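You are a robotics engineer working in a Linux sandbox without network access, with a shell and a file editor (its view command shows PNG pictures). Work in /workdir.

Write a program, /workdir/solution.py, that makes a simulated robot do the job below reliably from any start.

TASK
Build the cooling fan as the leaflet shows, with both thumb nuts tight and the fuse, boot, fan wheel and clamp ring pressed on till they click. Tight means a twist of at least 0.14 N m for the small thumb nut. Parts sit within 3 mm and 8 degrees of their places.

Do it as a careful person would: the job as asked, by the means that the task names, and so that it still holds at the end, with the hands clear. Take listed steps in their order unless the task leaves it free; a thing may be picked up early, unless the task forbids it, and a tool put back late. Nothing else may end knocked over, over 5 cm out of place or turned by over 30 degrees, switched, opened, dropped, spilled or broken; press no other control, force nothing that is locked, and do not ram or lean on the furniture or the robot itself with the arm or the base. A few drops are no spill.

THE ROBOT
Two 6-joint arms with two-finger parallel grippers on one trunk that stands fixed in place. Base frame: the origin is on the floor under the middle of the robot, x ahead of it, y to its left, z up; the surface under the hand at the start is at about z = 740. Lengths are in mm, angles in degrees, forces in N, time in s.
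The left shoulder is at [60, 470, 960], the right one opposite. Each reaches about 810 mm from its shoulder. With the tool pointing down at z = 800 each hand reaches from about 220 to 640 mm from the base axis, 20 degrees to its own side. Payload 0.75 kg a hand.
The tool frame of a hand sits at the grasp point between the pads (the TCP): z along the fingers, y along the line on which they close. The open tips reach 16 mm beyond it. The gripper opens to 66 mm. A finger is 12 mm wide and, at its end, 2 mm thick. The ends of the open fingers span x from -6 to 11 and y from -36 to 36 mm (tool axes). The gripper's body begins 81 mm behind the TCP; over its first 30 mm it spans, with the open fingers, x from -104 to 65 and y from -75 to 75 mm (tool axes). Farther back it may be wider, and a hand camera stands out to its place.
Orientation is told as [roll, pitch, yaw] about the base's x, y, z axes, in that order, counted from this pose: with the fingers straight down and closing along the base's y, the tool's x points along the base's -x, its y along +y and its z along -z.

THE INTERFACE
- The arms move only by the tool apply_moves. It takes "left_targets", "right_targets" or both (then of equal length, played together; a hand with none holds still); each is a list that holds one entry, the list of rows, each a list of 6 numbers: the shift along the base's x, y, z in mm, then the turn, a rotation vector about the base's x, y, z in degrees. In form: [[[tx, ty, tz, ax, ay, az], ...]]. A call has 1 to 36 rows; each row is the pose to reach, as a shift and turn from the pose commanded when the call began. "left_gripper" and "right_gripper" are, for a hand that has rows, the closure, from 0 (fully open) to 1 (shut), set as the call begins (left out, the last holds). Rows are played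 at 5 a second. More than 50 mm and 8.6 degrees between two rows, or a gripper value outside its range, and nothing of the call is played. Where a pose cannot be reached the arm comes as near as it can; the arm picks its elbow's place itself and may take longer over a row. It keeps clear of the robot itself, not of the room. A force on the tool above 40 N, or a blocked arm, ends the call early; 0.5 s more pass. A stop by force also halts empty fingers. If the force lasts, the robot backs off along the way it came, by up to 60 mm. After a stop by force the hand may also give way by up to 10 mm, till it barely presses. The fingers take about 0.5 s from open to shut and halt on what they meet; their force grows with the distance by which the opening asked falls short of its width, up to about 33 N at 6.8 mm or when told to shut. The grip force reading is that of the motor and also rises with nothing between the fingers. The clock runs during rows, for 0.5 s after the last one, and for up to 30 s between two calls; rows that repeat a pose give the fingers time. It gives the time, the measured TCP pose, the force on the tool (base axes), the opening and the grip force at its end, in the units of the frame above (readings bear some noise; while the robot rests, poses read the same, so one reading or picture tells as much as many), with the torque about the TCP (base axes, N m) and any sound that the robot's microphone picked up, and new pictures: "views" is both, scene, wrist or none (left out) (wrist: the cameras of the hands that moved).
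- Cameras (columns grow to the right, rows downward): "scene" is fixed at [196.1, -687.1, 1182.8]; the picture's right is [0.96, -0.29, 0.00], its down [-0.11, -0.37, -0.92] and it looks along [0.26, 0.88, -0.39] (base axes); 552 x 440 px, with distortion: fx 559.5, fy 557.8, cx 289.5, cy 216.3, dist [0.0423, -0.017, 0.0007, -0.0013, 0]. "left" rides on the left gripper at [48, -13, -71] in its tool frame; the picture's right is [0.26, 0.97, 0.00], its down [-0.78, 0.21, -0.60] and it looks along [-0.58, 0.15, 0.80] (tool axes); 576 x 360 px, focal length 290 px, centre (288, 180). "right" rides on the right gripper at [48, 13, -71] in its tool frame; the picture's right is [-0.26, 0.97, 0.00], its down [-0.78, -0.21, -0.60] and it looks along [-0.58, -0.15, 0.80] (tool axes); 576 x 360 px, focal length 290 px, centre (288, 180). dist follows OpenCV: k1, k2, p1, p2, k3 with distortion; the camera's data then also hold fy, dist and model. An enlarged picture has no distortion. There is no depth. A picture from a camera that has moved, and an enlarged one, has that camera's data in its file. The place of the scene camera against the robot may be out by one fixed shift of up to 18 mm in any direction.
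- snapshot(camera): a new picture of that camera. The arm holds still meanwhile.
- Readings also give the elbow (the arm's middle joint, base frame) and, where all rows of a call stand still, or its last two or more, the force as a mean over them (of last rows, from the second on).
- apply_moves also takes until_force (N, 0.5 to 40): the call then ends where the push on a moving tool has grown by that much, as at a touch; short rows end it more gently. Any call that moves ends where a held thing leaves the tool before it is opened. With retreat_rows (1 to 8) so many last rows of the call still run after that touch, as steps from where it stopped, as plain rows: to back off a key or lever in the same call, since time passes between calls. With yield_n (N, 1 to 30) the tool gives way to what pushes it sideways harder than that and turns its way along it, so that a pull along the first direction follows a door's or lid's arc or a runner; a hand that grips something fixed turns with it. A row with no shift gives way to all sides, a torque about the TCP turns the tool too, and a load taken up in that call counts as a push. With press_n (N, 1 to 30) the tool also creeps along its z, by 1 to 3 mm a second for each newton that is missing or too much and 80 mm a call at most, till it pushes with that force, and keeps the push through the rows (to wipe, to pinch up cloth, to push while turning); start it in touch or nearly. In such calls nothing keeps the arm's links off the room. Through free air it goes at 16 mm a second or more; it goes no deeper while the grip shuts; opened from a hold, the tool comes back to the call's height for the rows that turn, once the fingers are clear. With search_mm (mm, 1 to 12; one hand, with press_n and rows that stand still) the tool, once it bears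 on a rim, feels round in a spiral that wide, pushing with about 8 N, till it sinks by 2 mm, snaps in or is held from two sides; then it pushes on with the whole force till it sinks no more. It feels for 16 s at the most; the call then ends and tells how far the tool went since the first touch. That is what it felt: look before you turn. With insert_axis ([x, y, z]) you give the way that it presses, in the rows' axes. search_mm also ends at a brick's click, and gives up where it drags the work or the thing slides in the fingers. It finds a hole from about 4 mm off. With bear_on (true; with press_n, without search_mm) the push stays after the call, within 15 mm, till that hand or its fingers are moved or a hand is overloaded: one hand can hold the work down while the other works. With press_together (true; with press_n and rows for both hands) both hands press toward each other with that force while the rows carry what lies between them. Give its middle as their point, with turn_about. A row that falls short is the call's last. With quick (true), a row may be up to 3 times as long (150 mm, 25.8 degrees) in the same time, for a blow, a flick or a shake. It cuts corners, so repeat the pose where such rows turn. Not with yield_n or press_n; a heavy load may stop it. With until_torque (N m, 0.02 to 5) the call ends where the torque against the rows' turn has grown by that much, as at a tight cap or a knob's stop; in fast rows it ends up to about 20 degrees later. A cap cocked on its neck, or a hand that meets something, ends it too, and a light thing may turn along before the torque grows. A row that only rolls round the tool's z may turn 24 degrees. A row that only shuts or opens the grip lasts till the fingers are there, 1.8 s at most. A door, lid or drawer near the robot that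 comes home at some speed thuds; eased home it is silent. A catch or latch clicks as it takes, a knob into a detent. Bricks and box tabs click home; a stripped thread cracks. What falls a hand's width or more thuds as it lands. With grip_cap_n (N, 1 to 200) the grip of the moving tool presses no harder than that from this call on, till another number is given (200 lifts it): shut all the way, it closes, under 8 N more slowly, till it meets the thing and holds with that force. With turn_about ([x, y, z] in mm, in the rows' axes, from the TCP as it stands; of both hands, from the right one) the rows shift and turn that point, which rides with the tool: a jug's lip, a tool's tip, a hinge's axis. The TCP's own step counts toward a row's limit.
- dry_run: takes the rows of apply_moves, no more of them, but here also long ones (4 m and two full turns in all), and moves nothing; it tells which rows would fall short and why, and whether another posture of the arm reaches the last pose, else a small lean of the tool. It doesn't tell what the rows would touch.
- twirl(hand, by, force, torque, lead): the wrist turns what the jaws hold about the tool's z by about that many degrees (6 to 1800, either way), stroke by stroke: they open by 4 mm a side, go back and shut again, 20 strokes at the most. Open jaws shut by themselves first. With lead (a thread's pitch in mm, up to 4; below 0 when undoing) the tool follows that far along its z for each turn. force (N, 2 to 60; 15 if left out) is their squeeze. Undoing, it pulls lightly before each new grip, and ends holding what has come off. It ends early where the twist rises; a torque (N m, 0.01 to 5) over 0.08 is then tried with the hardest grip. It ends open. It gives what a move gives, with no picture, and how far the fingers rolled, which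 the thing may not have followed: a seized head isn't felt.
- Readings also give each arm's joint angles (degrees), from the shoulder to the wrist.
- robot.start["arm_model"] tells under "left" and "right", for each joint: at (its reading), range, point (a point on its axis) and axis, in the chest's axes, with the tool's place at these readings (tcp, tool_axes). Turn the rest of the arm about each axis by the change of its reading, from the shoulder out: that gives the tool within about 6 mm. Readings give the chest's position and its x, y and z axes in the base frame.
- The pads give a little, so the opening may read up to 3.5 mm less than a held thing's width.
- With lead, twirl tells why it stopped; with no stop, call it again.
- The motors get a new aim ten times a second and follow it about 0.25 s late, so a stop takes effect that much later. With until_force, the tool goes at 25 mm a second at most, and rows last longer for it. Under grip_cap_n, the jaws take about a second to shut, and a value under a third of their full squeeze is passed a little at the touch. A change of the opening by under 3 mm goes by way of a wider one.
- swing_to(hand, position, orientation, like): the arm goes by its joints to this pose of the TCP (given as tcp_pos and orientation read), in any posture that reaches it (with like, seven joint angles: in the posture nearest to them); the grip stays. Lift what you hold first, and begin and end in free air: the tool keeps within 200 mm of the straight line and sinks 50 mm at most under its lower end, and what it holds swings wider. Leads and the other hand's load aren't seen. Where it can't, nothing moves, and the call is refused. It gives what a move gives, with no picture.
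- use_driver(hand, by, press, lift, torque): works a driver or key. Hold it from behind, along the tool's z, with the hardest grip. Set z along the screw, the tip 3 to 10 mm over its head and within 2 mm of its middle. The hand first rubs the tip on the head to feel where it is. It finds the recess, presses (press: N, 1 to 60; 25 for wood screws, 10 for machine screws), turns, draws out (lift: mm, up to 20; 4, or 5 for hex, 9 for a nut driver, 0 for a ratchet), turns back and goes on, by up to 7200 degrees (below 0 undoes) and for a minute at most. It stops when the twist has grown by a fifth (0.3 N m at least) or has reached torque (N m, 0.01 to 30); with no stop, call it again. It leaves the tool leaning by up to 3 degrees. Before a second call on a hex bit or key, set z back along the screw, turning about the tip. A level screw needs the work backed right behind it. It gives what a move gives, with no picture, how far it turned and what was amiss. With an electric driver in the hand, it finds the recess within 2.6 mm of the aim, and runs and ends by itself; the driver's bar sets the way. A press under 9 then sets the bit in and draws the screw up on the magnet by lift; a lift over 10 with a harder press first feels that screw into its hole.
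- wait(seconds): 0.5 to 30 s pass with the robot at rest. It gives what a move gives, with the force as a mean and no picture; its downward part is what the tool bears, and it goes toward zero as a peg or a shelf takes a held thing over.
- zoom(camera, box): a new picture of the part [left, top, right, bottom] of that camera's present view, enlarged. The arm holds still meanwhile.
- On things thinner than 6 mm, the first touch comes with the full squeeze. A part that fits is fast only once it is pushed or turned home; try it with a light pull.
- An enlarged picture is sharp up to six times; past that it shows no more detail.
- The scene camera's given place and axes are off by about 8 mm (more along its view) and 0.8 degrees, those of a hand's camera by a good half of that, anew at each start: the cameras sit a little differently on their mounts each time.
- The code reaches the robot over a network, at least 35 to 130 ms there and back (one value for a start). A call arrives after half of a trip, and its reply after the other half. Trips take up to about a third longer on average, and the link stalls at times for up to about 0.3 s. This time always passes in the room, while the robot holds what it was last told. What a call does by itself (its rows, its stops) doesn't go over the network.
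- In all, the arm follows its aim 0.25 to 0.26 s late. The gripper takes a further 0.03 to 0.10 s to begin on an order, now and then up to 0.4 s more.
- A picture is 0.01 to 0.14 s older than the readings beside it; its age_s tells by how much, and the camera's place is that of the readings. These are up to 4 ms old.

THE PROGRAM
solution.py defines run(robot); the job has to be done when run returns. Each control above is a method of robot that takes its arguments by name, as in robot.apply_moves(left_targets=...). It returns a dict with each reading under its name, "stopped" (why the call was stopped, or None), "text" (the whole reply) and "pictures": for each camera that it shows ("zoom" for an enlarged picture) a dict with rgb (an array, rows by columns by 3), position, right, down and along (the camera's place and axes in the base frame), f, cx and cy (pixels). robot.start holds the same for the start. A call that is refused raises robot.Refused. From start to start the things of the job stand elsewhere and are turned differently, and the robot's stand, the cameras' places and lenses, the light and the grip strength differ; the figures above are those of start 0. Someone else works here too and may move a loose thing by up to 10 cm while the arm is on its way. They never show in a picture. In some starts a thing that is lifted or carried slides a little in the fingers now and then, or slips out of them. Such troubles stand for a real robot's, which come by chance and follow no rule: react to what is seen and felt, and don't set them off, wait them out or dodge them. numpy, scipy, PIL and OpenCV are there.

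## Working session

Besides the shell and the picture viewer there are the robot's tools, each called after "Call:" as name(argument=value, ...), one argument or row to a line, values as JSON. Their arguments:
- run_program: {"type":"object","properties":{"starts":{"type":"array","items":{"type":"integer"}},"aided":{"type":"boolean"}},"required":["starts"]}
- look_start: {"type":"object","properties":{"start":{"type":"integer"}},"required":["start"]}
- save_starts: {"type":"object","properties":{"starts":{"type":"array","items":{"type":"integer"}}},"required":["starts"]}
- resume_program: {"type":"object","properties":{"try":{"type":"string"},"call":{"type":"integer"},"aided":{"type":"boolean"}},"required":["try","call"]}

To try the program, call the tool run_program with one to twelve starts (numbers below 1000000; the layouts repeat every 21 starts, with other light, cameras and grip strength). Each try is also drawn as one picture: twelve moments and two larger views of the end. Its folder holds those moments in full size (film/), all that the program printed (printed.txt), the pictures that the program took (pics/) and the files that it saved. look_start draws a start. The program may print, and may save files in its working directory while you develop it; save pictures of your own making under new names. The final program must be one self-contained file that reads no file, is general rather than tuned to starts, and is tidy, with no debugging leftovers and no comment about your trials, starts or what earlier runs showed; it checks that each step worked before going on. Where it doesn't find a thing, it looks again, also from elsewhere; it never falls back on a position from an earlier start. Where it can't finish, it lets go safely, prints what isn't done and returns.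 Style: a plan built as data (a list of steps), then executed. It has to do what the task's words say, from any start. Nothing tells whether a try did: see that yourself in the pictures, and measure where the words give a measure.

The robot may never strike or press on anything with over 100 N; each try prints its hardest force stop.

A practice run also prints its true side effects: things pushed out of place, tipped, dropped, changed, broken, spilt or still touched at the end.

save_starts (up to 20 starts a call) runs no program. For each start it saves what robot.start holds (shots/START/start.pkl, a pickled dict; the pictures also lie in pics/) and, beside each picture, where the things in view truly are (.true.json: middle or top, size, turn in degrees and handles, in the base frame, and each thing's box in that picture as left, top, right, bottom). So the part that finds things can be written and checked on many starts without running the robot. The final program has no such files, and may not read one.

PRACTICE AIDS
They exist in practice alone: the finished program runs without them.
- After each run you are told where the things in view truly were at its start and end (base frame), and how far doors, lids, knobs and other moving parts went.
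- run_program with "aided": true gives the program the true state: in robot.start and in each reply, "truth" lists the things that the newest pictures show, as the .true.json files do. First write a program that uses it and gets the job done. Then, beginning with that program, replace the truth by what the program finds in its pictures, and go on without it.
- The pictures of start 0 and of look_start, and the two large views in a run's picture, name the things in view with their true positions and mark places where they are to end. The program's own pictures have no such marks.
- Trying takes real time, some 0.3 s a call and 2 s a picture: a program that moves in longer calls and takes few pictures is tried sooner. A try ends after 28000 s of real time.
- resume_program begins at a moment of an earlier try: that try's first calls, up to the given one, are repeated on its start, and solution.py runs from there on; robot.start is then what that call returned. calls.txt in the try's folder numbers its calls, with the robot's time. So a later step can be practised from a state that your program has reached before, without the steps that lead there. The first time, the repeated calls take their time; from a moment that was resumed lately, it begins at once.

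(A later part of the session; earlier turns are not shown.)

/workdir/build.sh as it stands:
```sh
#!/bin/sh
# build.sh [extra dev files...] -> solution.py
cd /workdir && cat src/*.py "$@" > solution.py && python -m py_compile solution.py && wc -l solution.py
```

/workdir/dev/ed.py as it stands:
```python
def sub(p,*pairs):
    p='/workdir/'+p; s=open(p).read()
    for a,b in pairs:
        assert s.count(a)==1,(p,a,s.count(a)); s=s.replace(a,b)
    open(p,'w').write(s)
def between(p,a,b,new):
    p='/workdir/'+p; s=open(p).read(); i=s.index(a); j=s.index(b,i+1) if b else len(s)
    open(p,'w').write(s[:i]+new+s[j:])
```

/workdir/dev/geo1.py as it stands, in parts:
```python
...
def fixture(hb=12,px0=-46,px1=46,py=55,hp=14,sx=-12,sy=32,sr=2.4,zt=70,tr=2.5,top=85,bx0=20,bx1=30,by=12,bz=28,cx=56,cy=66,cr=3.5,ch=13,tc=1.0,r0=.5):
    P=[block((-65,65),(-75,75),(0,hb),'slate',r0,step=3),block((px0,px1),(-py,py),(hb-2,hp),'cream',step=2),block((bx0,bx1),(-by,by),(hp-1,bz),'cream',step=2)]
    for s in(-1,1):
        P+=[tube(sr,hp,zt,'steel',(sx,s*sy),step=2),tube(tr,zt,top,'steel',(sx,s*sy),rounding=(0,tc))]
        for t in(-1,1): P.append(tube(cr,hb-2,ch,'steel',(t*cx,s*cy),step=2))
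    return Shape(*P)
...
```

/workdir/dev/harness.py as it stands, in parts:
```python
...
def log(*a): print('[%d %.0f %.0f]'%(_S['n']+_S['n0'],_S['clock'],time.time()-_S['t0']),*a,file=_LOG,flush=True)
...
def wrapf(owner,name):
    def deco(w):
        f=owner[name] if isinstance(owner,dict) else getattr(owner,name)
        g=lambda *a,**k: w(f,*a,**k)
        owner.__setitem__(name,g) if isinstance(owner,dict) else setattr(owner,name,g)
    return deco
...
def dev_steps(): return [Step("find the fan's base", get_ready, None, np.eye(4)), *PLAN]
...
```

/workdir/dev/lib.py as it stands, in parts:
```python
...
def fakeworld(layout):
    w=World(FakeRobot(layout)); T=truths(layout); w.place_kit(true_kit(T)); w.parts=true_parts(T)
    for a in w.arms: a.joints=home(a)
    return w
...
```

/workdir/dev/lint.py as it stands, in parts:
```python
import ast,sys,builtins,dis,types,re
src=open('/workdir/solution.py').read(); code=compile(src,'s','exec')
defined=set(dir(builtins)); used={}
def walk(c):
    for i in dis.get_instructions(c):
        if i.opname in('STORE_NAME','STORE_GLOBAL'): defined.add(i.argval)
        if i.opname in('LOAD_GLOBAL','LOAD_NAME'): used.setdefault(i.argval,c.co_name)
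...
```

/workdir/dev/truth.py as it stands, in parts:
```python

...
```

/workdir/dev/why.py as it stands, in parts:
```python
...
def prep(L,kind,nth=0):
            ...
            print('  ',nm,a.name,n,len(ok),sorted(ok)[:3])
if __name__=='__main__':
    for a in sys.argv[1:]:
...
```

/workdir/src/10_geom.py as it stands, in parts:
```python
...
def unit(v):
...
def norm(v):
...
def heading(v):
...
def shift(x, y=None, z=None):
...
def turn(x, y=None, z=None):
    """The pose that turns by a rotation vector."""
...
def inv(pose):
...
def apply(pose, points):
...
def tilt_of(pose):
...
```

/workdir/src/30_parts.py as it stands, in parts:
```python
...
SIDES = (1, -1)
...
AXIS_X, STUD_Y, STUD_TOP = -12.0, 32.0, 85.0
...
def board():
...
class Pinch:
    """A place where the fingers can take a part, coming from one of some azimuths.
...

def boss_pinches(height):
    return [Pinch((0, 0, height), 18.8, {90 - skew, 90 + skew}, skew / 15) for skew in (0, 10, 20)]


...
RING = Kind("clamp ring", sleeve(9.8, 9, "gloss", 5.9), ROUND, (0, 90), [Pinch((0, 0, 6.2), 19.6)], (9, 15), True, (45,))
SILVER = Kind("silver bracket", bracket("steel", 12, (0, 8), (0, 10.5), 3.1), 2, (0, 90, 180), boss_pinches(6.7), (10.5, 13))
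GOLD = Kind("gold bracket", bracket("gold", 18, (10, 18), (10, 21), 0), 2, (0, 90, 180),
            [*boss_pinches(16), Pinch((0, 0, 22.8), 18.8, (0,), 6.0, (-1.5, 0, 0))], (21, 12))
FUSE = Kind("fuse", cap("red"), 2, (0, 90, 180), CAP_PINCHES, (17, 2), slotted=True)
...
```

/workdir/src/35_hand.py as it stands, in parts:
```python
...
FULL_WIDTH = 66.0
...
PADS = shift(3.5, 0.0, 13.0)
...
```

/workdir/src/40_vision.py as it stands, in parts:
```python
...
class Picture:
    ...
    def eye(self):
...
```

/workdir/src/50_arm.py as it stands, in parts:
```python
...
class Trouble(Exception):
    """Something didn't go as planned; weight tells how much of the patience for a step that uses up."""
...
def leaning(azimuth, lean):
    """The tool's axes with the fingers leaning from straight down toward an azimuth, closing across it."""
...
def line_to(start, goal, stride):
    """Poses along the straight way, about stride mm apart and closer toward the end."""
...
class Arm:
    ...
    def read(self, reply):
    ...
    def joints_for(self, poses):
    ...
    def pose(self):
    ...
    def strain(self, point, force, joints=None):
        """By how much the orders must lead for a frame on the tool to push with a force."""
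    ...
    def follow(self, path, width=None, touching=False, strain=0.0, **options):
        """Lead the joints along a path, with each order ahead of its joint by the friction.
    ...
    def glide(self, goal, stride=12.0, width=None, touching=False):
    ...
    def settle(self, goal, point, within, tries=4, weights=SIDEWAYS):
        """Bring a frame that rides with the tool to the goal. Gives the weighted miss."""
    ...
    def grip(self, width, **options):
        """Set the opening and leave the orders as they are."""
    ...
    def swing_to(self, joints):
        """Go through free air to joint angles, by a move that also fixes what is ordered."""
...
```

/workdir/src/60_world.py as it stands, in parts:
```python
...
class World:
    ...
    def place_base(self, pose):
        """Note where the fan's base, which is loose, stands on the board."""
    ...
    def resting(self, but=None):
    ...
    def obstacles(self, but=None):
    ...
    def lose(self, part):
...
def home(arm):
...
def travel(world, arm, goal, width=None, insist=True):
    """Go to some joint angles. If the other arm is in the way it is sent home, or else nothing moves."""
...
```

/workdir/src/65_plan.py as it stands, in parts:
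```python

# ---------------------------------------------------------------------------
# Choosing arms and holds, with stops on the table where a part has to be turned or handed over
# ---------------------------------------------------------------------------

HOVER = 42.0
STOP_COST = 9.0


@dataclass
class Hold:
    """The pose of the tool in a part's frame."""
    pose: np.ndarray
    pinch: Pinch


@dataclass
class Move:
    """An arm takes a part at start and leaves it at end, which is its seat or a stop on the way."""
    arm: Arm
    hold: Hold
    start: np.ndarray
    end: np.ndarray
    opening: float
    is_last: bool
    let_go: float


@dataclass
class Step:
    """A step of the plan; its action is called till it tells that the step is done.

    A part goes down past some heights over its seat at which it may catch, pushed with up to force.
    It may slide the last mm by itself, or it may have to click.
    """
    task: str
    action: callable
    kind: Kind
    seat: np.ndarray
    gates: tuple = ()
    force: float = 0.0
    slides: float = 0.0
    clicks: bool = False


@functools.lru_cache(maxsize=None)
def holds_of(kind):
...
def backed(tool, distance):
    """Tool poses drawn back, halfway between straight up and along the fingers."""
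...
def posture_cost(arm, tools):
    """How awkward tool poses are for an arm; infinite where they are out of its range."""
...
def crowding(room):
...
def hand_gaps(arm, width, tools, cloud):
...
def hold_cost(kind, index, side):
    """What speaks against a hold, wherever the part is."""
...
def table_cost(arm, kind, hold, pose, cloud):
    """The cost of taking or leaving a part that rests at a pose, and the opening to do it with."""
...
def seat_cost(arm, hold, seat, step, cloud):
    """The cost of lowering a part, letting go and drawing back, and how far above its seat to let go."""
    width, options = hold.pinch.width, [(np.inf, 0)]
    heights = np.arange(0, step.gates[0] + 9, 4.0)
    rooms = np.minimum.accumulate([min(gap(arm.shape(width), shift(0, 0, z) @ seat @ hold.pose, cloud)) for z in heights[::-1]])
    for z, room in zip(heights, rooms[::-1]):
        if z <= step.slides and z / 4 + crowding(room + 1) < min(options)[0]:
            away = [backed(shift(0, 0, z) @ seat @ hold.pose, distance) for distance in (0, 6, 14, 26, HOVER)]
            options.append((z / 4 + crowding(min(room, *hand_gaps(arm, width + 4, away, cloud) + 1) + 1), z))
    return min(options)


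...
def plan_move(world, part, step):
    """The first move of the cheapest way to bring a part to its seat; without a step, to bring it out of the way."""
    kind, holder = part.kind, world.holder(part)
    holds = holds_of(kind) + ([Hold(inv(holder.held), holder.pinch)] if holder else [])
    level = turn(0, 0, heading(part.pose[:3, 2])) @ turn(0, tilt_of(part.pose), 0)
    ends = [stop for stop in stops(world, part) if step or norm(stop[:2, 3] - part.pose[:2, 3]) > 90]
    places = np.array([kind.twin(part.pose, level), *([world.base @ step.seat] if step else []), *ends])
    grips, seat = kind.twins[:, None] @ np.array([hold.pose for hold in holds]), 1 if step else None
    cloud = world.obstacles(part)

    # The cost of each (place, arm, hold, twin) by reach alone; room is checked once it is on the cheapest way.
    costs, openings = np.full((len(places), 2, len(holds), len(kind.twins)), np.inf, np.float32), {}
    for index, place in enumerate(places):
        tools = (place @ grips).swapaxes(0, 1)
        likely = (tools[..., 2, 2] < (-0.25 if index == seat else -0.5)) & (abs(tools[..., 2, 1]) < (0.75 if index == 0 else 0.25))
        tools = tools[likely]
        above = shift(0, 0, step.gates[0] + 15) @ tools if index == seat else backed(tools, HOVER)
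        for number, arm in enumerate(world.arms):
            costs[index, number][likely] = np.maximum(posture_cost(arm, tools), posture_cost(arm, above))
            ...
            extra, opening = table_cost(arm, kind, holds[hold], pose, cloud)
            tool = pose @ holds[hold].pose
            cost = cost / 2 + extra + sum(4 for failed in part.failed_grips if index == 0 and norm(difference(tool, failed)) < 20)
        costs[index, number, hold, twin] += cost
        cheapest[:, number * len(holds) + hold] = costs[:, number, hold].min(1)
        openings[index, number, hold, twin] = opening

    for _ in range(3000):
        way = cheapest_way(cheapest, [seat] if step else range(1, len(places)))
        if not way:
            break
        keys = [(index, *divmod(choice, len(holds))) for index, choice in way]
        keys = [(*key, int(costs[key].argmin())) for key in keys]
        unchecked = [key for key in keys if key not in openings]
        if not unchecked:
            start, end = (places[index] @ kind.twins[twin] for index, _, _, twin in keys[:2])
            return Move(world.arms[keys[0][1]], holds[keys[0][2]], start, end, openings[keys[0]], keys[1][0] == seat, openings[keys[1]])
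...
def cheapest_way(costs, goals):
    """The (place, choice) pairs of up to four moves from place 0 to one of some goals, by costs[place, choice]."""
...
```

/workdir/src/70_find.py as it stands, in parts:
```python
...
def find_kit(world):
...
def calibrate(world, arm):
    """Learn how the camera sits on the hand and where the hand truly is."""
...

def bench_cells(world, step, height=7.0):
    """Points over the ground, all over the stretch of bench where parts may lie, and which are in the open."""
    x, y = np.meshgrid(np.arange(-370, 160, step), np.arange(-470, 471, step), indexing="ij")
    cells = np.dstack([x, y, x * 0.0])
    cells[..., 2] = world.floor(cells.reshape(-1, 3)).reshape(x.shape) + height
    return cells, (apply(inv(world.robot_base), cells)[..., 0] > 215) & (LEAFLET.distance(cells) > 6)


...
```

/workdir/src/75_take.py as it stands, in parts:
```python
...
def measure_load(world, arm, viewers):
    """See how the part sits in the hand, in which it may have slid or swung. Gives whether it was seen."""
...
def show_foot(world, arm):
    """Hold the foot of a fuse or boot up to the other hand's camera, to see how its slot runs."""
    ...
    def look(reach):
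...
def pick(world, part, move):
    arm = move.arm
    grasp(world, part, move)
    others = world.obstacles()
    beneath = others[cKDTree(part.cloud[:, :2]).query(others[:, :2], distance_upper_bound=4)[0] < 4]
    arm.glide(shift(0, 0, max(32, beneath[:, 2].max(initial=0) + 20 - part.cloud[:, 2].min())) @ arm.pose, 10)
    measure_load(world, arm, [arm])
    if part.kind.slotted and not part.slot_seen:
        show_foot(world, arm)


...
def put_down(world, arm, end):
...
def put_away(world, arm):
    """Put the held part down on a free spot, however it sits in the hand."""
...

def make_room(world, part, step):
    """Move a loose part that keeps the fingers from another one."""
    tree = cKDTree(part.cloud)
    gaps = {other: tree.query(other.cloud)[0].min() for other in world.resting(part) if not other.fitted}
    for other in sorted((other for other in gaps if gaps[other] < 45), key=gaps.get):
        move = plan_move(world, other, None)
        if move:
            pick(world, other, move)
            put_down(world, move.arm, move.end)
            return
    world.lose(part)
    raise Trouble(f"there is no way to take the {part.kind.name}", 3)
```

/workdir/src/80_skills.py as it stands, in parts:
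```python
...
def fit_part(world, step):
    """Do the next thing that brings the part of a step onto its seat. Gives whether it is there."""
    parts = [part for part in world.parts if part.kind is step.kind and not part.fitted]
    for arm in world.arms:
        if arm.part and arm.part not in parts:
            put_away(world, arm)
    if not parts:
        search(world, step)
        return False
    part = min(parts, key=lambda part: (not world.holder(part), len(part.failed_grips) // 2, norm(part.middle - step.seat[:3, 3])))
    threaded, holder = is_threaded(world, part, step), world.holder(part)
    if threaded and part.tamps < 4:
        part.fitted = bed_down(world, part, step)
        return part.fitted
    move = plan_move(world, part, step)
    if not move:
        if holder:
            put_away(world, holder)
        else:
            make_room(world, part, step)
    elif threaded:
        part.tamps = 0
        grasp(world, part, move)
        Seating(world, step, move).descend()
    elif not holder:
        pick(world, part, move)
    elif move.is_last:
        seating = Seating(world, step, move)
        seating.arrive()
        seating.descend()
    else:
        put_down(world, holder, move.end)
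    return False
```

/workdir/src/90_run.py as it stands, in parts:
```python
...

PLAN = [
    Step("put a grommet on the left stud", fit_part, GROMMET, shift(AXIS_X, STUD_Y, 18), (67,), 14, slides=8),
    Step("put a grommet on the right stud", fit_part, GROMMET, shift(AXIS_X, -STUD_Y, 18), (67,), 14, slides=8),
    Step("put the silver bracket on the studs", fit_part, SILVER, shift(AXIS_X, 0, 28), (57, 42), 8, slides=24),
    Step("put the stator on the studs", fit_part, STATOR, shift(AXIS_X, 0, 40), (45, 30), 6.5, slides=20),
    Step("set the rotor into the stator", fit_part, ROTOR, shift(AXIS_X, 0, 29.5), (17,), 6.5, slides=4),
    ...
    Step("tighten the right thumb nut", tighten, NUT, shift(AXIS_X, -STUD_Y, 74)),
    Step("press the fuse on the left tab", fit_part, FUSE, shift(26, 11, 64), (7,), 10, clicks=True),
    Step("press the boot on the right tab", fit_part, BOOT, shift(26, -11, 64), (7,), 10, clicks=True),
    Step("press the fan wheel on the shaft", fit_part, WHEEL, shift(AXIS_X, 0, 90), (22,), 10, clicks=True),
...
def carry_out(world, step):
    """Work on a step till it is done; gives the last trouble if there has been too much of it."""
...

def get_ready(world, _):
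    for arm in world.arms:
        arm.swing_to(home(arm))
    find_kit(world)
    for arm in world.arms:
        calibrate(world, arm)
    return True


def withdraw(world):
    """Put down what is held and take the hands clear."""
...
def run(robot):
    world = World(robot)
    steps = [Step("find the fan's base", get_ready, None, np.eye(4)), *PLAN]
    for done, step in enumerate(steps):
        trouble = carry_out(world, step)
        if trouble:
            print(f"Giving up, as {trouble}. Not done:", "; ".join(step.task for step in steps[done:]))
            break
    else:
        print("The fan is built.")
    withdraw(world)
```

```bash
cd /workdir; python - <<'EOF'
exec(open('/workdir/dev/ed.py').read())
sub('src/75_take.py',
('''    measure_load(world, arm, [arm])
    if part.kind.slotted and not part.slot_seen:
        show_foot(world, arm)
''','''    measure_load(world, arm, [arm])
'''))
between('src/75_take.py','def make_room(',None,'''def empty_hands(world, but=()):
    for arm in world.arms:
        if arm.part and arm.part not in but:
            put_away(world, arm)


def move_aside(world, part):
    """Bring a loose part to a free spot. Gives whether there was a way."""
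    move = plan_move(world, part, None)
    if move:
        pick(world, part, move)
        put_down(world, move.arm, move.end)
    return bool(move)


def make_room(world, part):
    """Move a loose part that keeps the fingers from another one."""
    tree = cKDTree(part.cloud)
    gaps = {other: tree.query(other.cloud)[0].min() for other in world.resting(part) if not other.fitted}
    if not any(move_aside(world, other) for other in sorted(gaps, key=gaps.get) if gaps[other] < 45):
        world.lose(part)
        raise Trouble(f"there is no way to take the {part.kind.name}", 3)
''')
sub('src/80_skills.py',
('''    for arm in world.arms:
        if arm.part and arm.part not in parts:
            put_away(world, arm)
    if not parts:''','''    empty_hands(world, parts)
    if not parts:'''),
('make_room(world, part, step)','make_room(world, part)'),
('''        pick(world, part, move)
    elif move.is_last''','''        pick(world, part, move)
        if part.kind.slotted and not part.slot_seen:
            show_foot(world, move.arm)
    elif move.is_last'''))
sub('src/65_plan.py',
('''    kind: Kind
    seat: np.ndarray
    gates''','''    kind: Kind = None
    seat: np.ndarray = None
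    gates'''),
('''    clicks: bool = False
''','''    clicks: bool = False
    optional: bool = False
'''),
('''    cloud = world.obstacles(part)

    # The cost''','''    goals = [seat] if step else [index + 1 for index, end in enumerate(ends) if abs(tilt_of(end) - tilt_of(ends[0])) < 1]
    cloud = world.obstacles(part)

    # The cost'''),
('cheapest_way(cheapest, [seat] if step else range(1, len(places)))','cheapest_way(cheapest, goals)'))
sub('src/90_run.py',
('''PLAN = [
''','''PLAN = [
    Step("find the fan's base", get_ready),
'''),
('''    Step("put the stator on''','''    Step("bring the work within easy reach", arrange_bench, optional=True),
    Step("put the stator on'''),
('''def get_ready(world, _):
    for arm in world.arms:
        arm.swing_to(home(arm))
    find_kit(world)
    for arm in world.arms:
        calibrate(world, arm)
    return True


''',''),
('''    steps = [Step("find the fan's base", get_ready, None, np.eye(4)), *PLAN]
    for done, step in enumerate(steps):
        trouble = carry_out(world, step)
        if trouble:
            print(f"Giving up, as {trouble}. Not done:", "; ".join(step.task for step in steps[done:]))''',
'''    for done, step in enumerate(PLAN):
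        trouble = carry_out(world, step)
        if trouble and not step.optional:
            print(f"Giving up, as {trouble}. Not done:", "; ".join(step.task for step in PLAN[done:]))'''))
sub('src/70_find.py',
('''def bench_cells(''','''def get_ready(world, _):
    for arm in world.arms:
        arm.swing_to(home(arm))
    find_kit(world)
    for arm in world.arms:
        calibrate(world, arm)
    return True


def bench_cells('''))
open('src/78_bench.py','w').write('''

# ---------------------------------------------------------------------------
# Bringing the work within easy reach
# ---------------------------------------------------------------------------

MOST_DRAWN = 44.0
DRAG_FORCE = 11.0


def overreach(world, base):
    """By how much the farther tab lies beyond easy reach. The arm from the other side must come down more steeply."""
    return max(min(norm((apply(base, (26, 11 * side, 0)) - arm.shoulder[:3, 3])[:2]) - (692 if arm.side == side else 654)
                   for arm in world.arms) for side in SIDES)


def is_under(part, base):
    return not part.fitted and (abs(apply(inv(base), part.cloud)[:, :2]) < (79, 89)).all(1).any()


def is_behind(part, base):
    x, y, _ = apply(inv(base), part.middle)
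    return not part.fitted and not part.kind.weight and x > 65 and abs(y) < 110


def plan_drag(world):
    """The arm that should draw the base nearer and the way to draw it, or no arm."""
    options = [(max(overreach(world, world.base), 0), None, np.zeros(3))]
    for arm, swerve, length in itertools.product(world.arms, (-30, -15, 0, 15, 30), np.arange(MOST_DRAWN, 15, -4)):
        way = apply(turn(0, 0, heading(arm.shoulder[:3, 3]) + swerve), (length, 0, 0))
        base = shift(way) @ world.base
        if norm(base[:2, 3]) < MOST_DRAWN + 1:
            clearing = sum(6 + 14 * part.kind.weight for part in world.parts if is_under(part, base))
            options.append((max(overreach(world, base), 0) + 12 + clearing + (length + abs(swerve)) / 20, arm, way))
    return min(options, key=lambda option: option[0])[1:]


def drag_base(world, arm, way):
    """Take a stud between the fingers and slide the base along the board."""
    stud, cloud = apply(world.base, (AXIS_X, arm.side * STUD_Y, 60)), world.obstacles()
    tools = [shift(stud) @ leaning(heading(stud - arm.shoulder[:3, 3]) + swerve, lean) @ shift(0, 0, 4) @ inv(PADS)
             for swerve in (-15, 0, 15) for lean in range(25, 56, 5)]
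    costs = [posture_cost(arm, tool) + posture_cost(arm, backed(tool, HOVER))
             + crowding(min(hand_gaps(arm, 22, [backed(tool, HOVER), tool, shift(way) @ tool], cloud))) for tool in tools]
    if np.isinf(min(costs)):
        raise Trouble("the fingers don't reach the stud", np.inf)
    tool = tools[np.argmin(costs)]
    travel(world, arm, arm.joints_for(backed(tool, HOVER)), FULL_WIDTH)
    world.look((arm, [stud], 60))
    arm.glide(tool, 8, 22)
    arm.settle(tool @ PADS, PADS, 1.5)
    arm.grip(0)
    start = arm.pose
    if arm.width > 1.2:
        path = arm.joints_for(line_to(start, shift(way) @ start, 5))
        arm.follow(path, touching=True, strain=arm.strain(PADS, DRAG_FORCE * unit(way)))
        arm.follow([arm.joints], touching=True)
        moved = (arm.pose @ PADS - start @ PADS)[:3, 3] * (1, 1, 0)
        trailing = turn(0, 0, np.cross(moved, world.base[:3, 3] - stud)[2] / 130)
        world.place_base(shift(stud + moved) @ trailing @ shift(-stud) @ world.base)
    arm.grip(22)
    arm.glide(backed(arm.pose, HOVER + 20), 12, FULL_WIDTH)
    world.look((arm, world.fixture.cloud, 0))
    if norm(apply(world.base, (AXIS_X, arm.side * STUD_Y, 60)) - stud) < 5:
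        raise Trouble("the base doesn't slide", 4)


def arrange_bench(world, _):
    """Fetch the parts that the motor is going to hide, and draw the base nearer if it stands far."""
    empty_hands(world)
    arm, way = plan_drag(world)
    for part in world.resting():
        if (is_behind(part, world.base) or arm and is_under(part, shift(way) @ world.base)) and move_aside(world, part):
            return False
    if arm:
        drag_base(world, arm, way)
    return not arm
''')
EOF
cat dev/harness.py; cat lg.sh
```

```text
# ======== dev harness ========
import pickle,os,time,glob,traceback
np.set_printoptions(precision=2,suppress=True,linewidth=200)
_LOG=open('log.txt','w'); _S=dict(n=0,n0=0,clock=0,img=0,t0=time.time(),world=None,truth=[],step=0,last=None)
def log(*a): print('[%d %.0f %.0f]'%(_S['n']+_S['n0'],_S['clock'],time.time()-_S['t0']),*a,file=_LOG,flush=True)
class Abort(BaseException): pass
class Proxy:
    def __init__(s,r): s._r=r; s.start=r.start; s.Refused=r.Refused
    def __getattr__(s,k):
        f=getattr(s._r,k)
        def g(**kw):
            if os.path.exists('/tmp/abort') or os.path.exists('abort'): raise Abort()
            _S['n']+=1; t=time.time(); r=f(**kw); _S['clock']=r.get('clock',_S['clock']); kk='pic' if k in('zoom','snapshot') else 'sim'; _S[kk]=_S.get(kk,0)+time.time()-t
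            if r.get('truth'): _S['truth']=r['truth']
            if k not in('zoom','snapshot'):
                extra=[l for l in r['text'].split('\n') if not l.startswith(('clock','left_','right_','chest','left joints','right joints','stops so far'))]
                if extra: log('   TEXT',k,extra)
            return r
        return g
def overlay(pic,items):
    im=(255*(pic.rgb/255.)**.7).astype(np.uint8)
    for sh,pose,col,scr in items:
        for p in trace(sh,pose,pic,scr).pixels: cv2.circle(im,(int(p[0]*16),int(p[1]*16)),12,col,-1,cv2.LINE_AA,4)
    if im.shape[1]>576:
        c=np.clip(pic.project(items[0][1][:3,3]),(288,180),pic.size-(288,180)).astype(int); im=im[c[1]-180:c[1]+180,c[0]-288:c[0]+288]
    return im
def keep(tag,ims):
    os.makedirs('o',exist_ok=True); _S['img']+=1
    cv2.imwrite('o/%03d_%s.jpg'%(_S['img'],tag.replace(' ','_')),np.hstack(ims)[...,::-1],[1,90]); return 'o%03d'%_S['img']
def wrapf(owner,name):
    def deco(w):
        f=owner[name] if isinstance(owner,dict) else getattr(owner,name)
        g=lambda *a,**k: w(f,*a,**k)
        owner.__setitem__(name,g) if isinstance(owner,dict) else setattr(owner,name,g)
    return deco
def ps(T): return '%s tilt %.0f %s yaw %.1f'%(T[:3,3].round(1),tilt_of(T),np.degrees(T[:2,2]).round(1),heading(T[:3,0]))
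def slim(p):
    q=copy.copy(p); q.smooth=None; q.fields={}; q.screens=[]; d=dict(q.__dict__); d['rgb']=cv2.imencode('.jpg',p.rgb,[1,98,cv2.IMWRITE_JPEG_SAMPLING_FACTOR,cv2.IMWRITE_JPEG_SAMPLING_FACTOR_444])[1]; return d
G=globals()
def near_truth(part,pose):
    w=_S['world']; F=[t for t in _S['truth'] if NAMES.get(t['name']) is part.kind]
    if not F or 'kit' not in _S: return ''
    mid=apply(pose,part.shape.middle); t=min(F,key=lambda t:norm(apply(_S['kit'],t['centre'])-mid))
    return 'TRUE d%s T%d z%s'%((mid-apply(_S['kit'],t['centre'])).round(),t['tilt'],np.array(t['foot_top_z'])-752)
def flush_fit():
    if _S['last']:
        world,part,pictures,b,r,st=_S['last']; _S['last']=None; scr=[(world.bench,np.eye(4))]+world.solids(part)
        o=keep(part.kind.name,[overlay(p,[(part.shape,r.pose,(255,0,255),scr),(BASE,world.base,(0,255,255),world.solids())]) for p in pictures])
        pickle.dump(dict(pics=[slim(p) for p in pictures],before=b,after=r.pose,state=st,kind=part.kind.name,part=world.parts.index(part) if part in world.parts else None),open('o/%s.pkl'%o[1:],'wb'))
        log(' refit',o,part.kind.name,'sc %.2f sh %.2f gr %.1f'%(r.score,r.share,100*r.grown),ps(r.pose),'moved',difference(part.kind.twin(r.pose,b),b).round(1),near_truth(part,r.pose))
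@wrapf(G,'refit')
def _(f,world,part,pictures,reach,prior):
    b=part.pose; r=f(world,part,pictures,reach,prior); L=_S['last']
    if L and (L[1] is not part or L[2][0] is not pictures[0]): flush_fit(); L=None
    if not L or r.score>L[4].score: _S['last']=(world,part,pictures,b,r,L[5] if L else copy.deepcopy(state_of(world)))
    return r
@wrapf(Arm,'call')
def _(f,arm,*a,**k): flush_fit(); return f(arm,*a,**k)
@wrapf(World,'take_bearings')
def _(f,world,arm,pictures,*a):
    b=arm.pose; r=f(world,arm,pictures,*a); log('  bearings',arm.name,r and '%.2f'%r.score,difference(arm.pose,b)); return r
@wrapf(World,'track_base')
def _(f,world,pic):
    r=f(world,pic)
    if r: log('BASE MOVED',ps(world.base))
    return r
@wrapf(World,'lose')
def _(f,world,part): flush_fit(); log('LOST',part.kind.name,part.middle.round()); f(world,part)
@wrapf(Arm,'edge_toward')
def _(f,arm,goal,point,weights,touching=False,push=0):
    f(arm,goal,point,weights,touching,push); P=arm.pose@point; log('    edge',P[:3,3].round(1),difference(P,goal)[3:].round(1),'p%.0f F'%push,arm.force.round().astype(int),arm.width)
_REC=open('rec.pkl','wb')
@wrapf(Arm,'follow')
def _(f,arm,path,width=None,touching=False,strain=0.0,**k):
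    b=dict(n=_S['n'],arm=arm.name,q0=arm.joints,o0=arm.ordered,path=np.array(path),touching=touching,strain=strain,part=arm.part and arm.part.kind.name)
    f(arm,path,width,touching,strain,**k); pickle.dump(dict(b,q1=arm.joints,o1=arm.ordered,w=arm.width,F=arm.force,T=arm.torque),_REC); _REC.flush()
    if k.get('grip_cap_n')==SQUEEZE: log('   stroke w',arm.width,'T',arm.torque,'F',arm.force.round(),(arm.pose@PADS)[:3,3].round(1))
@wrapf(G,'wiggle')
def _(f,arm,push):
    f(arm,push); log('    wiggle',(arm.pose@arm.held)[:3,3].round(1),'p%.0f F'%push,arm.force.round().astype(int),arm.width)
@wrapf(Arm,'glide')
def _(f,arm,goal,*a,**k):
    f(arm,goal,*a,**k); log('    glide',goal[:3,3].round(1),'miss',difference(arm.pose,goal).round(1),'F',arm.force.round())
@wrapf(Arm,'grip')
def _(f,arm,width,*a,**k):
    b=arm.pose; f(arm,width,*a,**k); log('  grip %.1f ->'%width,arm.width,arm.reply[arm.name+'_grasp_force'],'moved',difference(arm.pose,b).round(1))
@wrapf(G,'travel')
def _(f,world,arm,goal,*a,**k):
    r=f(world,arm,goal,*a,**k); log('  travel',arm.name,goal.round(),r); return r
@wrapf(G,'plan_move')
def _(f,world,part,*a,**k):
    flush_fit(); t=time.time(); m=f(world,part,*a,**k)
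    if not m: log('PLAN NONE',part.kind.name,ps(part.pose)); pickle.dump(state_of(world),open('noway%d.pkl'%_S['n'],'wb')); return m
    p,q=m.start@m.hold.pose,m.end@m.hold.pose
    log('PLAN',part.kind.name,part.middle.round(),'T%.0f'%tilt_of(part.pose),m.arm.name,m.hold.pinch.point,'az %d lean %d'%(heading(p[:3,2]),180-tilt_of(p)),'->',m.end[:3,3].round(),'T%.0f'%tilt_of(m.end),'az %d lean %d'%(heading(q[:3,2]),180-tilt_of(q)),m.arm.joints_for(q).round(),m.let_go,'%.1fs'%(time.time()-t)); return m
@wrapf(G,'find_parts')
def _(f,world,pictures):
    flush_fit(); b=list(world.parts); st=copy.deepcopy(state_of(world)); f(world,pictures)
    pickle.dump(dict(state=st,pics=[dict(slim(p),scr=[s[1] for s in p.screens]) for p in pictures]),open('survey%d.pkl'%_S['n'],'wb'))
    log('FOUND','; '.join('%s %s T%.0f'%(p.kind.name,p.middle.round(),tilt_of(p.pose)) for p in world.parts if p not in b),'MISSING',[k.name for k in missing(world)])
@wrapf(G,'read_slot')
def _(f,part,pose,picture,screens):
    r=f(part,pose,picture,screens); flush_fit(); log(' slot',part.slot_seen,rotvec(r).round()); return r
for _n in ('check_seat','inspect','measure_load','bed_down'):
    def _w(f,*a,_n=_n,**k):
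        try: r=f(*a,**k)
        finally: flush_fit()
        if r is not True and r is not np.True_: log(' '+_n,'->',r)
        return r
    wrapf(G,_n)(_w)
@wrapf(G,'plan_tamp')
def _(f,*a):
    arm,p=f(*a); log('TAMP',arm.name,'az %d lean %d'%(heading(p[:3,2]),180-tilt_of(p))); return arm,p
@wrapf(G,'plan_strokes')
def _(f,*a):
    arm,p=f(*a); log('STROKES',arm.name,len(p),'az %d..%d lean %d'%(heading(p[0][:3,2]),heading(p[-1][:3,2]),180-tilt_of(p[0]))); return arm,p
@wrapf(G,'recover')
def _(f,world):
    import sys; flush_fit(); e=sys.exc_info()[1]; log('TROUBLE',repr(e),[x.name for x in traceback.extract_tb(e.__traceback__) if x.name not in('_','<lambda>','_w')] if e else '')
    _S['troubles']=_S.get('troubles',0)+1
    if _S['troubles']>MAX_TROUBLES: raise Abort()
    f(world)
MAX_TROUBLES=12; STOP_AT=99
def state_of(w):
    return dict(base=w.robot_base,fan=w.base,parts=[(p.kind.name,{k:v for k,v in p.__dict__.items() if k!='kind'}) for p in w.parts],last_seen={k.name:v for k,v in w.last_seen.items()},kit=_S.get('kit'),
      arms=[({k:v for k,v in a.__dict__.items() if k not in('robot','other','part','lens','reply','pinch')},w.parts.index(a.part) if a.part in w.parts else None,a.part.kind.pinches.index(a.pinch) if a.part else None) for a in w.arms])
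def set_state(w,st):
    K={k.name:k for k in KIT}
    w.place_base(st['fan']); w.robot_base=st['base']; w.parts=[Part(K[n],**{k:v for k,v in d.items() if k in Part.__dataclass_fields__}) for n,d in st['parts']]; w.last_seen={K[k]:v for k,v in st['last_seen'].items()}
    for a,(d,i,j) in zip(w.arms,st['arms']):
        a.__dict__.update(d); a.part=None if i is None else w.parts[i]; a.pinch=a.part and a.part.kind.pinches[j]
def ckey(r): return '/workdir/ckpt/%s_%s_%s.pkl'%(r['clock'],'_'.join(map(str,r['left_tcp_pos'])),'_'.join(map(str,r['right_tcp_pos'])))
def checkpoint(w,tag):
    w.pause(); os.makedirs('/workdir/ckpt',exist_ok=True); pickle.dump((state_of(w),tag,_S['n']+_S['n0']),open(ckey(w.arms[0].reply),'wb')); log(' CHECKPOINT',tag)
def restore(w):
    v=lambda f:np.array(os.path.basename(f)[:-4].split('_'),float)
    f=min(glob.glob('/workdir/ckpt/*.pkl'),key=lambda f:(max(norm(v(f)-v(ckey(w.robot.start))),.6),-os.path.getmtime(f)))
    st,tag,_S['n0']=pickle.load(open(f,'rb')); set_state(w,st); log('RESTORED',tag,'off by %.1f'%norm(v(f)-v(ckey(w.robot.start))))
    if st['kit'] is not None: _S['kit']=st['kit']
    return tag
def logged(step,i):
    def action(world,s):
        if i: checkpoint(world,i)
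        return step.action(world,s)
    return replace(step,action=action)
def dev_world(robot):
    robot=Proxy(robot)
    if robot.start['clock']>0: robot.start['pictures']=pickle.load(open('/workdir/shots/0/start.pkl','rb'))['pictures']
    w=_S['world']=World(robot)
    if robot.start['clock']>0: return w,restore(w)
    if any(t['name']=='fan bracket' for t in robot.start.get('truth') or []): _S['kit']=inv(true_kit(robot.start['truth']))
    return w,0
def dev_steps(): return [Step("find the fan's base", get_ready, None, np.eye(4)), *PLAN]
def run(robot):
    w,first=dev_world(robot)
    try:
        for i,step in list(enumerate(dev_steps()))[first:STOP_AT]:
            log('STEP',i,step.task); t=carry_out(w,logged(step,i))
            if t: log('GIVING UP',t); print('giving up',step.task,t); break
        else: log('BUILT'); print('built')
        withdraw(w)
    except Abort: print('aborted at',step.task)
    except Exception: log(traceback.format_exc()); raise
    finally: log('END sim %.0f pic %.0f cpu %.0f'%(_S.get('sim',0),_S.get('pic',0),time.process_time()))
#!/bin/sh
# lg.sh RUN_startS [FROM TO]: without range the main events, with it all lines of these calls
f=/workdir/runs/$1/log.txt
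if [ -z "$2" ]; then grep -E '^\[[0-9 ]+\] (TROUBLE|LOST|BASE|GIVING|BUILT|END|TAMP|PLAN NONE|STEP|STROKES|FOUND)|TEXT' $f | grep -v "\['stops so far[^']*'\]" | sed -E "s/STEP ([0-9]+) .*/S\1/; s/FOUND.*MISSING/MISSING/; s/'carry_out', 'action', //; s/ +TEXT apply_moves//; s/^\[([0-9]+) [0-9]+ [0-9]+\]/\1/; s/TROUBLE (Trouble|Stopped)//" | cut -c1-150 | head -${N:-60} | tr '\n' '|'; echo
else awk -v a=$2 -v b=$3 '{n=substr($1,2)+0; if(n>=a&&n<=b)print}' $f | grep -v -E "stops so far[^']*'\]|${X:-bearings}" | sed -E 's/^\[([0-9]+) [0-9]+ [0-9]+\]/\1/; s/ +/ /g; s/\[ /[/g; s/\. /  /g; s/ +/ /g' | cut -c1-200 | head -${N:-90}; fi
```

```bash
cd /workdir; python - <<'EOF'
exec(open('/workdir/dev/ed.py').read())
sub('dev/harness.py',('''def dev_steps(): return [Step("find the fan's base", get_ready, None, np.eye(4)), *PLAN]''','''def dev_steps(): return PLAN
@wrapf(G,'plan_drag')
def _(f,world):
    r=f(world); log('DRAG over %.0f'%overreach(world,world.base),r[0] and r[0].name,r[1].round(),'base',world.base[:2,3].round(1),'%.1f'%heading(world.base[:3,0])); return r'''))
sub('lg.sh',('TAMP|','TAMP|DRAG|'))
EOF
cat > dev/plans.py <<'EOF'
import sys,time
from lib import *
def arrange(w):
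    s=''
    for _ in range(8):
        arm,way=plan_drag(w)
        for p in w.resting():
            if is_behind(p,w.base) or arm and is_under(p,shift(way)@w.base):
                m=plan_move(w,p,None); s+='(%s %s)'%(p.kind.name[:4],m.arm.name[0]+'%d'%(180.5-tilt_of(m.start@m.hold.pose)) if m else 'NOWAY')
                if m: p.pose=m.end; break
        else:
            if not arm: return s
            w.place_base(shift(way)@w.base); s+='drag%s%d,%d'%(arm.name[0],*way[:2])
    return s+'LOOP'
if __name__=='__main__':
  for L in map(int,sys.argv[1:]):
    w=fakeworld(L); out=[]
    for st in PLAN:
        if st.action is arrange_bench: out.append(arrange(w))
        if not st.gates: continue
        p=[p for p in w.parts if p.kind is st.kind and not p.fitted][0]; t=time.time(); s=st.kind.name[:4]+':'
        try:
            for _ in range(4):
                m=plan_move(w,p,st)
                if not m: raise Trouble('')
                p.pose=m.end; s+='%s%d>%d'%(m.arm.name[0].upper(),180.5-tilt_of(m.start@m.hold.pose),180.5-tilt_of(m.end@m.hold.pose))
                i=p.kind.pinches.index(m.hold.pinch); s+='p%d'%i if i else ''
                if m.is_last: s+='v%d'%m.let_go if m.let_go else ''; break
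        except Trouble: s+='NOWAY'
        p.pose=w.base@st.seat; p.fitted=True; out.append(s+('(%ds)'%(time.time()-t) if time.time()-t>4 else ''))
    print(L,*out,flush=True)
EOF
./build.sh dev/truth.py dev/harness.py; python dev/lint.py; tail -1 runs/034_start4/log.txt; cd dev; export OMP_NUM_THREADS=1; python plans.py 0 1 2 9 11 > /tmp/p1 2>&1 & python plans.py 14 15 16 18 19 20 > /tmp/p2 2>&1; wait; cat /tmp/p1 /tmp/p2
```

```text
2734 solution.py
undefined {}
unused [] long lines 3
[1245 1434 1893] END sim 1599 pic 165 cpu 133
0 grom:L0>0 grom:L15>15 silv:L5>5 (boot l35) stat:L0>15 roto:L15>15p1 coll:L5>5 gold:L10>10 thum:L30>30 thum:R40>40 fuse:R15>15L15>15 boot:L20>20 fan :R50>50 clam:L5>5
1 grom:L35>35 grom:R31>10R45>45(11s) silv:L45>45p1 dragl-25,25 stat:L22>9R51>40v16 roto:R45>45p1 coll:L30>30v4 gold:L35>35p1 thum:R30>30 thum:R20>20 fuse:R30>30p3 boot:R30>30p4R45>45R30>30p2(11s) fan :R25>25 clam:R25>25
2 grom:L45>45 grom:L15>15R30>30 silv:R45>45p1 (gold r15)dragl-32,29 stat:NOWAY roto:L40>40p1 coll:R35>35v4 gold:L40>40p2 thum:R45>45 thum:R30>30 fuse:R25>25L40>40p3 boot:R35>35p3 fan :R35>35 clam:R21>75(6s)
9 grom:L35>35 grom:L45>45 silv:L45>45p1 dragl-25,25 stat:L34>45p1v20 roto:L30>30p1 coll:L30>30v4 gold:NOWAY thum:R35>35 thum:R20>20 fuse:R5>5L30>30p2(6s) boot:R45>45 fan :R30>30 clam:L30>30
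11 grom:L25>25 grom:L30>30 silv:L30>30 (thum r35) stat:L31>35v12 roto:R25>25 coll:L25>25v4 gold:R35>35 thum:R45>45p1R50>40 thum:R20>20 fuse:L25>25p2 boot:R30>30p2 fan :R25>25 clam:L25>25
14 grom:L25>25 grom:L40>40 silv:L35>35p1 dragr-11,-11 stat:L26>14R56>45p1v16 roto:L30>30p1 coll:L30>30v4 gold:R35>35p1 thum:R23>45 thum:R25>25 fuse:R5>5p2L30>30p2(10s) boot:R45>45p4R30>30p2(7s) fan :R30>30 clam:L30>30
15 grom:L15>15 grom:L30>30 silv:L30>30 (thum l40) stat:L24>35v12 roto:L20>20 coll:R25>25v4 gold:R30>30 thum:L15>15 thum:R25>25 fuse:R15>15p6L40>50L35>35(20s) boot:R30>30p2 fan :R25>25 clam:R25>25
16 grom:L10>10 grom:L20>20 silv:L20>20 (boot l35) stat:L10>25v4 roto:R55>55p1 coll:L15>15 gold:L25>25 thum:R25>25L10>10 thum:L30>30 fuse:L20>20 boot:L25>25 fan :R55>55 clam:L25>25
18 grom:L20>20 grom:L30>30 silv:L30>30p1 (gold l25)(boot l15)dragl-30,19 stat:L9>20 roto:L45>45 coll:L25>25v4 gold:L25>25 thum:L15>15 thum:R55>55 fuse:L40>40p1(4s) boot:L25>25 fan :R50>50L20>20 clam:L20>20
19 grom:L15>15 grom:L30>30 silv:L30>30 (thum l45)dragl-18,15 stat:L21>25v4 roto:L35>35p1 coll:L15>15v4 gold:R10>10L25>25 thum:R10>10L15>15 thum:L20>20 fuse:L25>25 boot:R25>25L25>25 fan :L20>20 clam:L20>20
20 grom:L35>35 grom:R40>40 silv:R30>30p1 dragr-32,-15 stat:L16>6R36>25v4 roto:R20>20p1 coll:L40>40v4 gold:R25>25 thum:R20>20 thum:R15>15 fuse:R35>35 boot:R25>25p1 fan :R20>20 clam:R38>65(9s)
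```

```bash
cd /workdir; python - <<'EOF'
exec(open('/workdir/dev/ed.py').read())
between('src/78_bench.py','def overreach(','def is_under(','''def overreach(world, base):
    return max(min(norm((apply(base, place) - arm.shoulder[:3, 3])[:2]) - reach for arm, reach in zip(world.arms, reaches))
               for place, reaches in EASY_REACH.items())


''')
sub('src/78_bench.py',('''DRAG_FORCE = 11.0
''','''DRAG_FORCE = 11.0
# How far the two tabs and the coil may be from the left or else the right shoulder for the fingers to have room.
EASY_REACH = {(26, 11, 0): (692, 654), (26, -11, 0): (654, 692), (14, 0, 0): (676, 676)}
'''),(' + 12 + clearing',' + 16 + clearing'))
EOF
./build.sh dev/truth.py dev/harness.py; cd dev; export OMP_NUM_THREADS=1; python plans.py 1 2 9 > /tmp/p1 2>&1 & python - <<'EOF'
from lib import *
from why import prep
w,p,st=prep(9,GOLD); k=GOLD; cloud=w.obstacles(p); print(p.pose.round(2))
for i,h in enumerate(holds_of(k)):
    if h.pinch is k.pinches[-1] and h.pose[2,2]<-.3:
        l=np.degrees(np.arctan2(h.pose[0,2],-h.pose[2,2]))
        tip=apply(h.pose,np.array([(8.55,0,15.8),(-1.5,0,15.8)]))
        a=w.arms[1]
        if abs(l)>24: print('%.0f'%l,tip[:,[0,2]].round(1).tolist(),'hold %.1f'%hold_cost(k,i,-1),['%.1f %.1f'%(posture_cost(a,p.pose@t@h.pose),table_cost(a,k,h,p.pose@t,cloud)[0]) for t in k.twins if (p.pose@t@h.pose)[2,2]<0])
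EOF
wait; cat /tmp/p1
```

```text
2735 solution.py
[[   0.      0.29    0.96 -178.04]
 [  -0.      0.96   -0.29 -286.93]
 [  -1.      0.      0.     -2.94]
 [   0.      0.      0.      1.  ]]
-70 [[-3.8, 25.2], [-0.4, 15.7]] hold inf ['1.2 inf']
-65 [[-4.0, 24.8], [0.2, 15.7]] hold inf ['1.4 inf']
-60 [[-4.2, 24.5], [0.8, 15.8]] hold inf ['1.7 inf']
-55 [[-4.3, 24.1], [1.4, 15.9]] hold inf ['2.0 inf']
-50 [[-4.4, 23.7], [2.0, 16.0]] hold inf ['2.4 inf']
-45 [[-4.5, 23.3], [2.6, 16.2]] hold inf ['2.8 inf']
-40 [[-4.5, 22.9], [3.2, 16.5]] hold inf ['3.3 inf']
-35 [[-4.5, 22.5], [3.7, 16.8]] hold inf ['3.9 inf']
-30 [[-4.5, 22.2], [4.2, 17.1]] hold inf ['5.3 inf']
-25 [[-4.4, 21.8], [4.7, 17.5]] hold inf ['7.3 inf']
25 [[-2.0, 18.8], [7.1, 23.0]] hold 6.2 ['6.9 inf']
30 [[-1.7, 18.6], [7.0, 23.6]] hold 6.4 ['4.8 inf']
35 [[-1.3, 18.5], [6.9, 24.2]] hold 6.5 ['3.2 inf']
40 [[-0.9, 18.4], [6.8, 24.8]] hold 6.4 ['2.0 inf']
45 [[-0.5, 18.3], [6.6, 25.4]] hold 6.2 ['1.3 inf']
50 [[-0.1, 18.3], [6.3, 26.0]] hold 6.2 ['0.9 inf']
55 [[0.3, 18.3], [6.0, 26.5]] hold 6.1 ['0.6 inf']
60 [[0.6, 18.3], [5.7, 27.0]] hold 6.2 ['0.4 inf']
65 [[1.0, 18.4], [5.3, 27.5]] hold 6.4 ['0.3 inf']
70 [[1.4, 18.5], [4.9, 28.0]] hold 6.5 ['0.2 inf']
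1 grom:L35>35 grom:R31>10R45>45(9s) silv:L45>45p1 dragl-25,25 stat:L22>9R51>40v16 roto:R45>45p1 coll:L30>30v4 gold:L35>35p1 thum:R30>30 thum:R20>20 fuse:R30>30p3 boot:R30>30p4R45>45R30>30p2(10s) fan :R25>25 clam:R25>25
2 grom:L45>45 grom:L15>15R30>30 silv:R45>45p1 (gold r15)dragl-32,29 stat:NOWAY roto:L40>40p1 coll:R35>35v4 gold:L40>40p2 thum:R45>45 thum:R30>30 fuse:R25>25L40>40p3 boot:R35>35p3 fan :R35>35 clam:R21>75(6s)
9 grom:L35>35 grom:L45>45 silv:L45>45p1 dragl-25,25 stat:L34>45p1v20 roto:L30>30p1 coll:L30>30v4 gold:NOWAY thum:R35>35 thum:R20>20 fuse:R5>5L30>30p2(6s) boot:R45>45 fan :R30>30 clam:L30>30
```

```bash
cd /workdir; python - <<'EOF'
exec(open('/workdir/dev/ed.py').read())
sub('src/78_bench.py',('{(26, 11, 0): (692, 654), (26, -11, 0): (654, 692), (14, 0, 0): (676, 676)}','{(26, 11, 0): (695, 657), (26, -11, 0): (657, 695), (14, 0, 0): (668, 668)}'),('MOST_DRAWN = 44.0','MOST_DRAWN = 45.0'))
sub('src/30_parts.py',
('''def boss_pinches(height):
    return [Pinch((0, 0, height), 18.8, {90 - skew, 90 + skew}, skew / 15) for skew in (0, 10, 20)]
''','''def boss_pinches(height, boss, bar):
    """A bracket is taken across its boss; lying on its side, by the boss's ends or by the rim that stands over the bar."""
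    return [*[Pinch((0, 0, height), 18.8, {90 - skew, 90 + skew}, skew / 15) for skew in (0, 10, 20)],
            Pinch((0, 0, np.mean(boss)), np.ptp(boss), (0, 180), 3.0, (0, 0, -1), 90),
            Pinch((0, 0, bar + 4.8), 18.8, (0,), 6.0, (-1.5, 0, 0))]
'''),
('''(0, 90, 180), boss_pinches(6.7), (10.5, 13))''','''(0, 90, 180),
              boss_pinches(6.7, (0, 10.5), 8), (10.5, 13))'''),
('''[*boss_pinches(16), Pinch((0, 0, 22.8), 18.8, (0,), 6.0, (-1.5, 0, 0))], (21, 12))''','''boss_pinches(16, (10, 21), 18), (21, 12))'''))
sub('src/65_plan.py',
('''        if z <= step.slides and z / 4 + crowding(room + 1) < min(options)[0]:''','''        early = z * (2 if step.clicks else 0.25)
        if z <= step.slides and early + crowding(room + 1) < min(options)[0]:'''),
('''options.append((z / 4 + crowding(''','''options.append((early + crowding('''))
sub('src/90_run.py',('shift(26, 11, 64), (7,), 10, clicks','shift(26, 11, 64), (7,), 10, slides=4, clicks'),('shift(26, -11, 64), (7,), 10, clicks','shift(26, -11, 64), (7,), 10, slides=4, clicks'))
EOF
./build.sh dev/truth.py dev/harness.py; cd dev; export OMP_NUM_THREADS=1; python plans.py 2 9 3 5 > /tmp/p1 2>&1 & python plans.py 7 17 6 8 10 12 13 > /tmp/p2; wait; cat /tmp/p1 /tmp/p2
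```

```text
2740 solution.py
2 grom:L45>45 grom:L15>15R30>30 silv:R45>45p1 (gold r15)dragl-39,20 stat:L3>11R56>45p1v16 roto:L40>40p1 coll:R30>30v4 gold:R35>35p2 thum:R40>40 thum:R25>25 fuse:R25>25L40>40p3 boot:R35>35p3 fan :R35>35 clam:R21>75(5s)
9 grom:L35>35 grom:L45>45 silv:L45>45p1 dragr-25,-21 stat:L16>6R36>25v4 roto:R40>40p1 coll:L40>40v4 gold:R10>10p3R45>45p4(4s) thum:R20>20 thum:R15>15 fuse:R30>30p1 boot:R35>35 fan :R20>20 clam:R35>35
3 grom:L5>5 grom:L30>0L45>45(7s) silv:L15>15 (coll l30) stat:L10>15 roto:L25>65 coll:L15>15 gold:L15>15 thum:L5>5 thum:L15>15 fuse:R30>30L15>15 boot:L30>30 fan :L45>45 clam:R15>15L10>10
5 grom:L30>30 grom:L40>40 silv:L35>35p1 dragr-26,-25(thum r40) stat:L45>45p1v16 roto:L30>60 coll:L30>30v4 gold:L40>40 thum:L25>25 thum:L40>40 fuse:R45>45p1 boot:R40>40 fan :R30>30 clam:R25>25
7 grom:L25>25 grom:L40>40 silv:L35>35p1 dragl-29,15 stat:L26>30v8 roto:L25>25 coll:L25>25v4 gold:R35>35p1 thum:R40>40 thum:R25>25 fuse:R5>5L30>30p2 boot:R25>25L40>40(5s) fan :R35>35 clam:L25>25
17 grom:L0>0 grom:L10>10 silv:L15>15  stat:L14>15 roto:L5>5 coll:L5>5 gold:L10>10 thum:L5>5 thum:L10>10 fuse:L15>15 boot:L15>15 fan :R50>50 clam:R45>45
6 grom:L10>10 grom:L20>20 silv:L15>15  stat:L15>20 roto:L15>15 coll:L10>10 gold:L20>20 thum:L10>10 thum:R30>30 fuse:L25>25 boot:L30>30 fan :R40>40 clam:R35>35
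8 grom:L15>15 grom:L40>40 silv:L30>30  stat:L24>35v12 roto:L20>20 coll:R25>25v4 gold:L30>30 thum:L15>15 thum:R20>20 fuse:R45>45p1 boot:R40>40 fan :R30>30 clam:R25>25
10 grom:L15>15 grom:L30>30 silv:L30>30 (thum l40) stat:L24>35v12 roto:L20>20 coll:L25>25v4 gold:L30>30 thum:L15>15 thum:R20>20 fuse:L45>45 boot:R40>40 fan :R30>30 clam:L25>25
12 grom:L10>10 grom:L25>25 silv:L15>15 (thum l40) stat:L14>20v8 roto:R35>35p1 coll:L15>15 gold:R40>40p1 thum:L10>10 thum:L20>20 fuse:L20>20 boot:R35>35p3 fan :R35>35 clam:R35>35
13 grom:L10>10 grom:L30>30 silv:L15>15 (coll l35) stat:L16>20 roto:L15>15 coll:L15>15 gold:R40>40p1 thum:L10>10 thum:L20>20 fuse:L20>20 boot:R25>25L30>30 fan :R40>40 clam:L15>15
```

```bash
cd /workdir; grep -E "STROKES|stroke w|refit.*thumb" runs/034_start4/log.txt | awk '/STROKES/{print ""; print $0} /stroke w/{gsub(/[\[\]]/," "); printf "%d ", $10*100} /refit/{gsub(/[\[\]]/," "); printf "(z%s) ", $16}'; echo; grep "stroke w" runs/034_start4/log.txt | sed -n '3,5p;20,22p' | cut -c1-140
```

```text
(z-0.1) (z-0.2) (z32.) (z101.5) (z87.5) (z79.) (z79.) 
[750 684 781] STROKES left 18 az 0..-127 lean 25
(z77.) 9 13 8 7 (z76.2) 10 10 13 9 (z75.1) 5 9 10 9 (z74.) 11 6 9 14 (z72.9) 14 16 15 17 (z72.5) 18 18 (z-11.7) (z-11.9) (z16.1) (z102.) (z90.5) (z78.8) (z79.1) 
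[874 914 1143] STROKES right 12 az 90..7 lean 35
(z79.3) 15 11 10 7 (z78.7) 13 9 8 8 (z77.9) 12 13 7 11 (z77.2) 6 7 9 13 (z76.4) 9 2 12 8 (z75.6) 12 11 5 7 (z74.8) 10 22 20 24 (z74.5) 
[764 713 834]    stroke w 20.9 T [-0.19 -0.18  0.08] F [-10.   5.   0.] [-13.1  31.4  91.4]
[766 720 847]    stroke w 21.1 T [-0.17 -0.19  0.07] F [-9.  3.  0.] [-13.7  31.3  91.4]
[772 730 864]    stroke w 20.6 T [-0.08 -0.04  0.1 ] F [-13.   8.   0.] [-13.1  32.4  90. ]
[813 846 1070]    stroke w 20.9 T [-0.1  -0.08  0.17] F [-14.   8.   0.] [-15.6  29.2  88.9]
[818 855 1084]    stroke w 21.0 T [-0.15 -0.14  0.18] F [-11.   6.  -0.] [-14.8  31.2  87.3]
[820 862 1095]    stroke w 21.1 T [-0.12 -0.13  0.18] F [-11.   7.  -4.] [-13.7  32.3  87.4]
```

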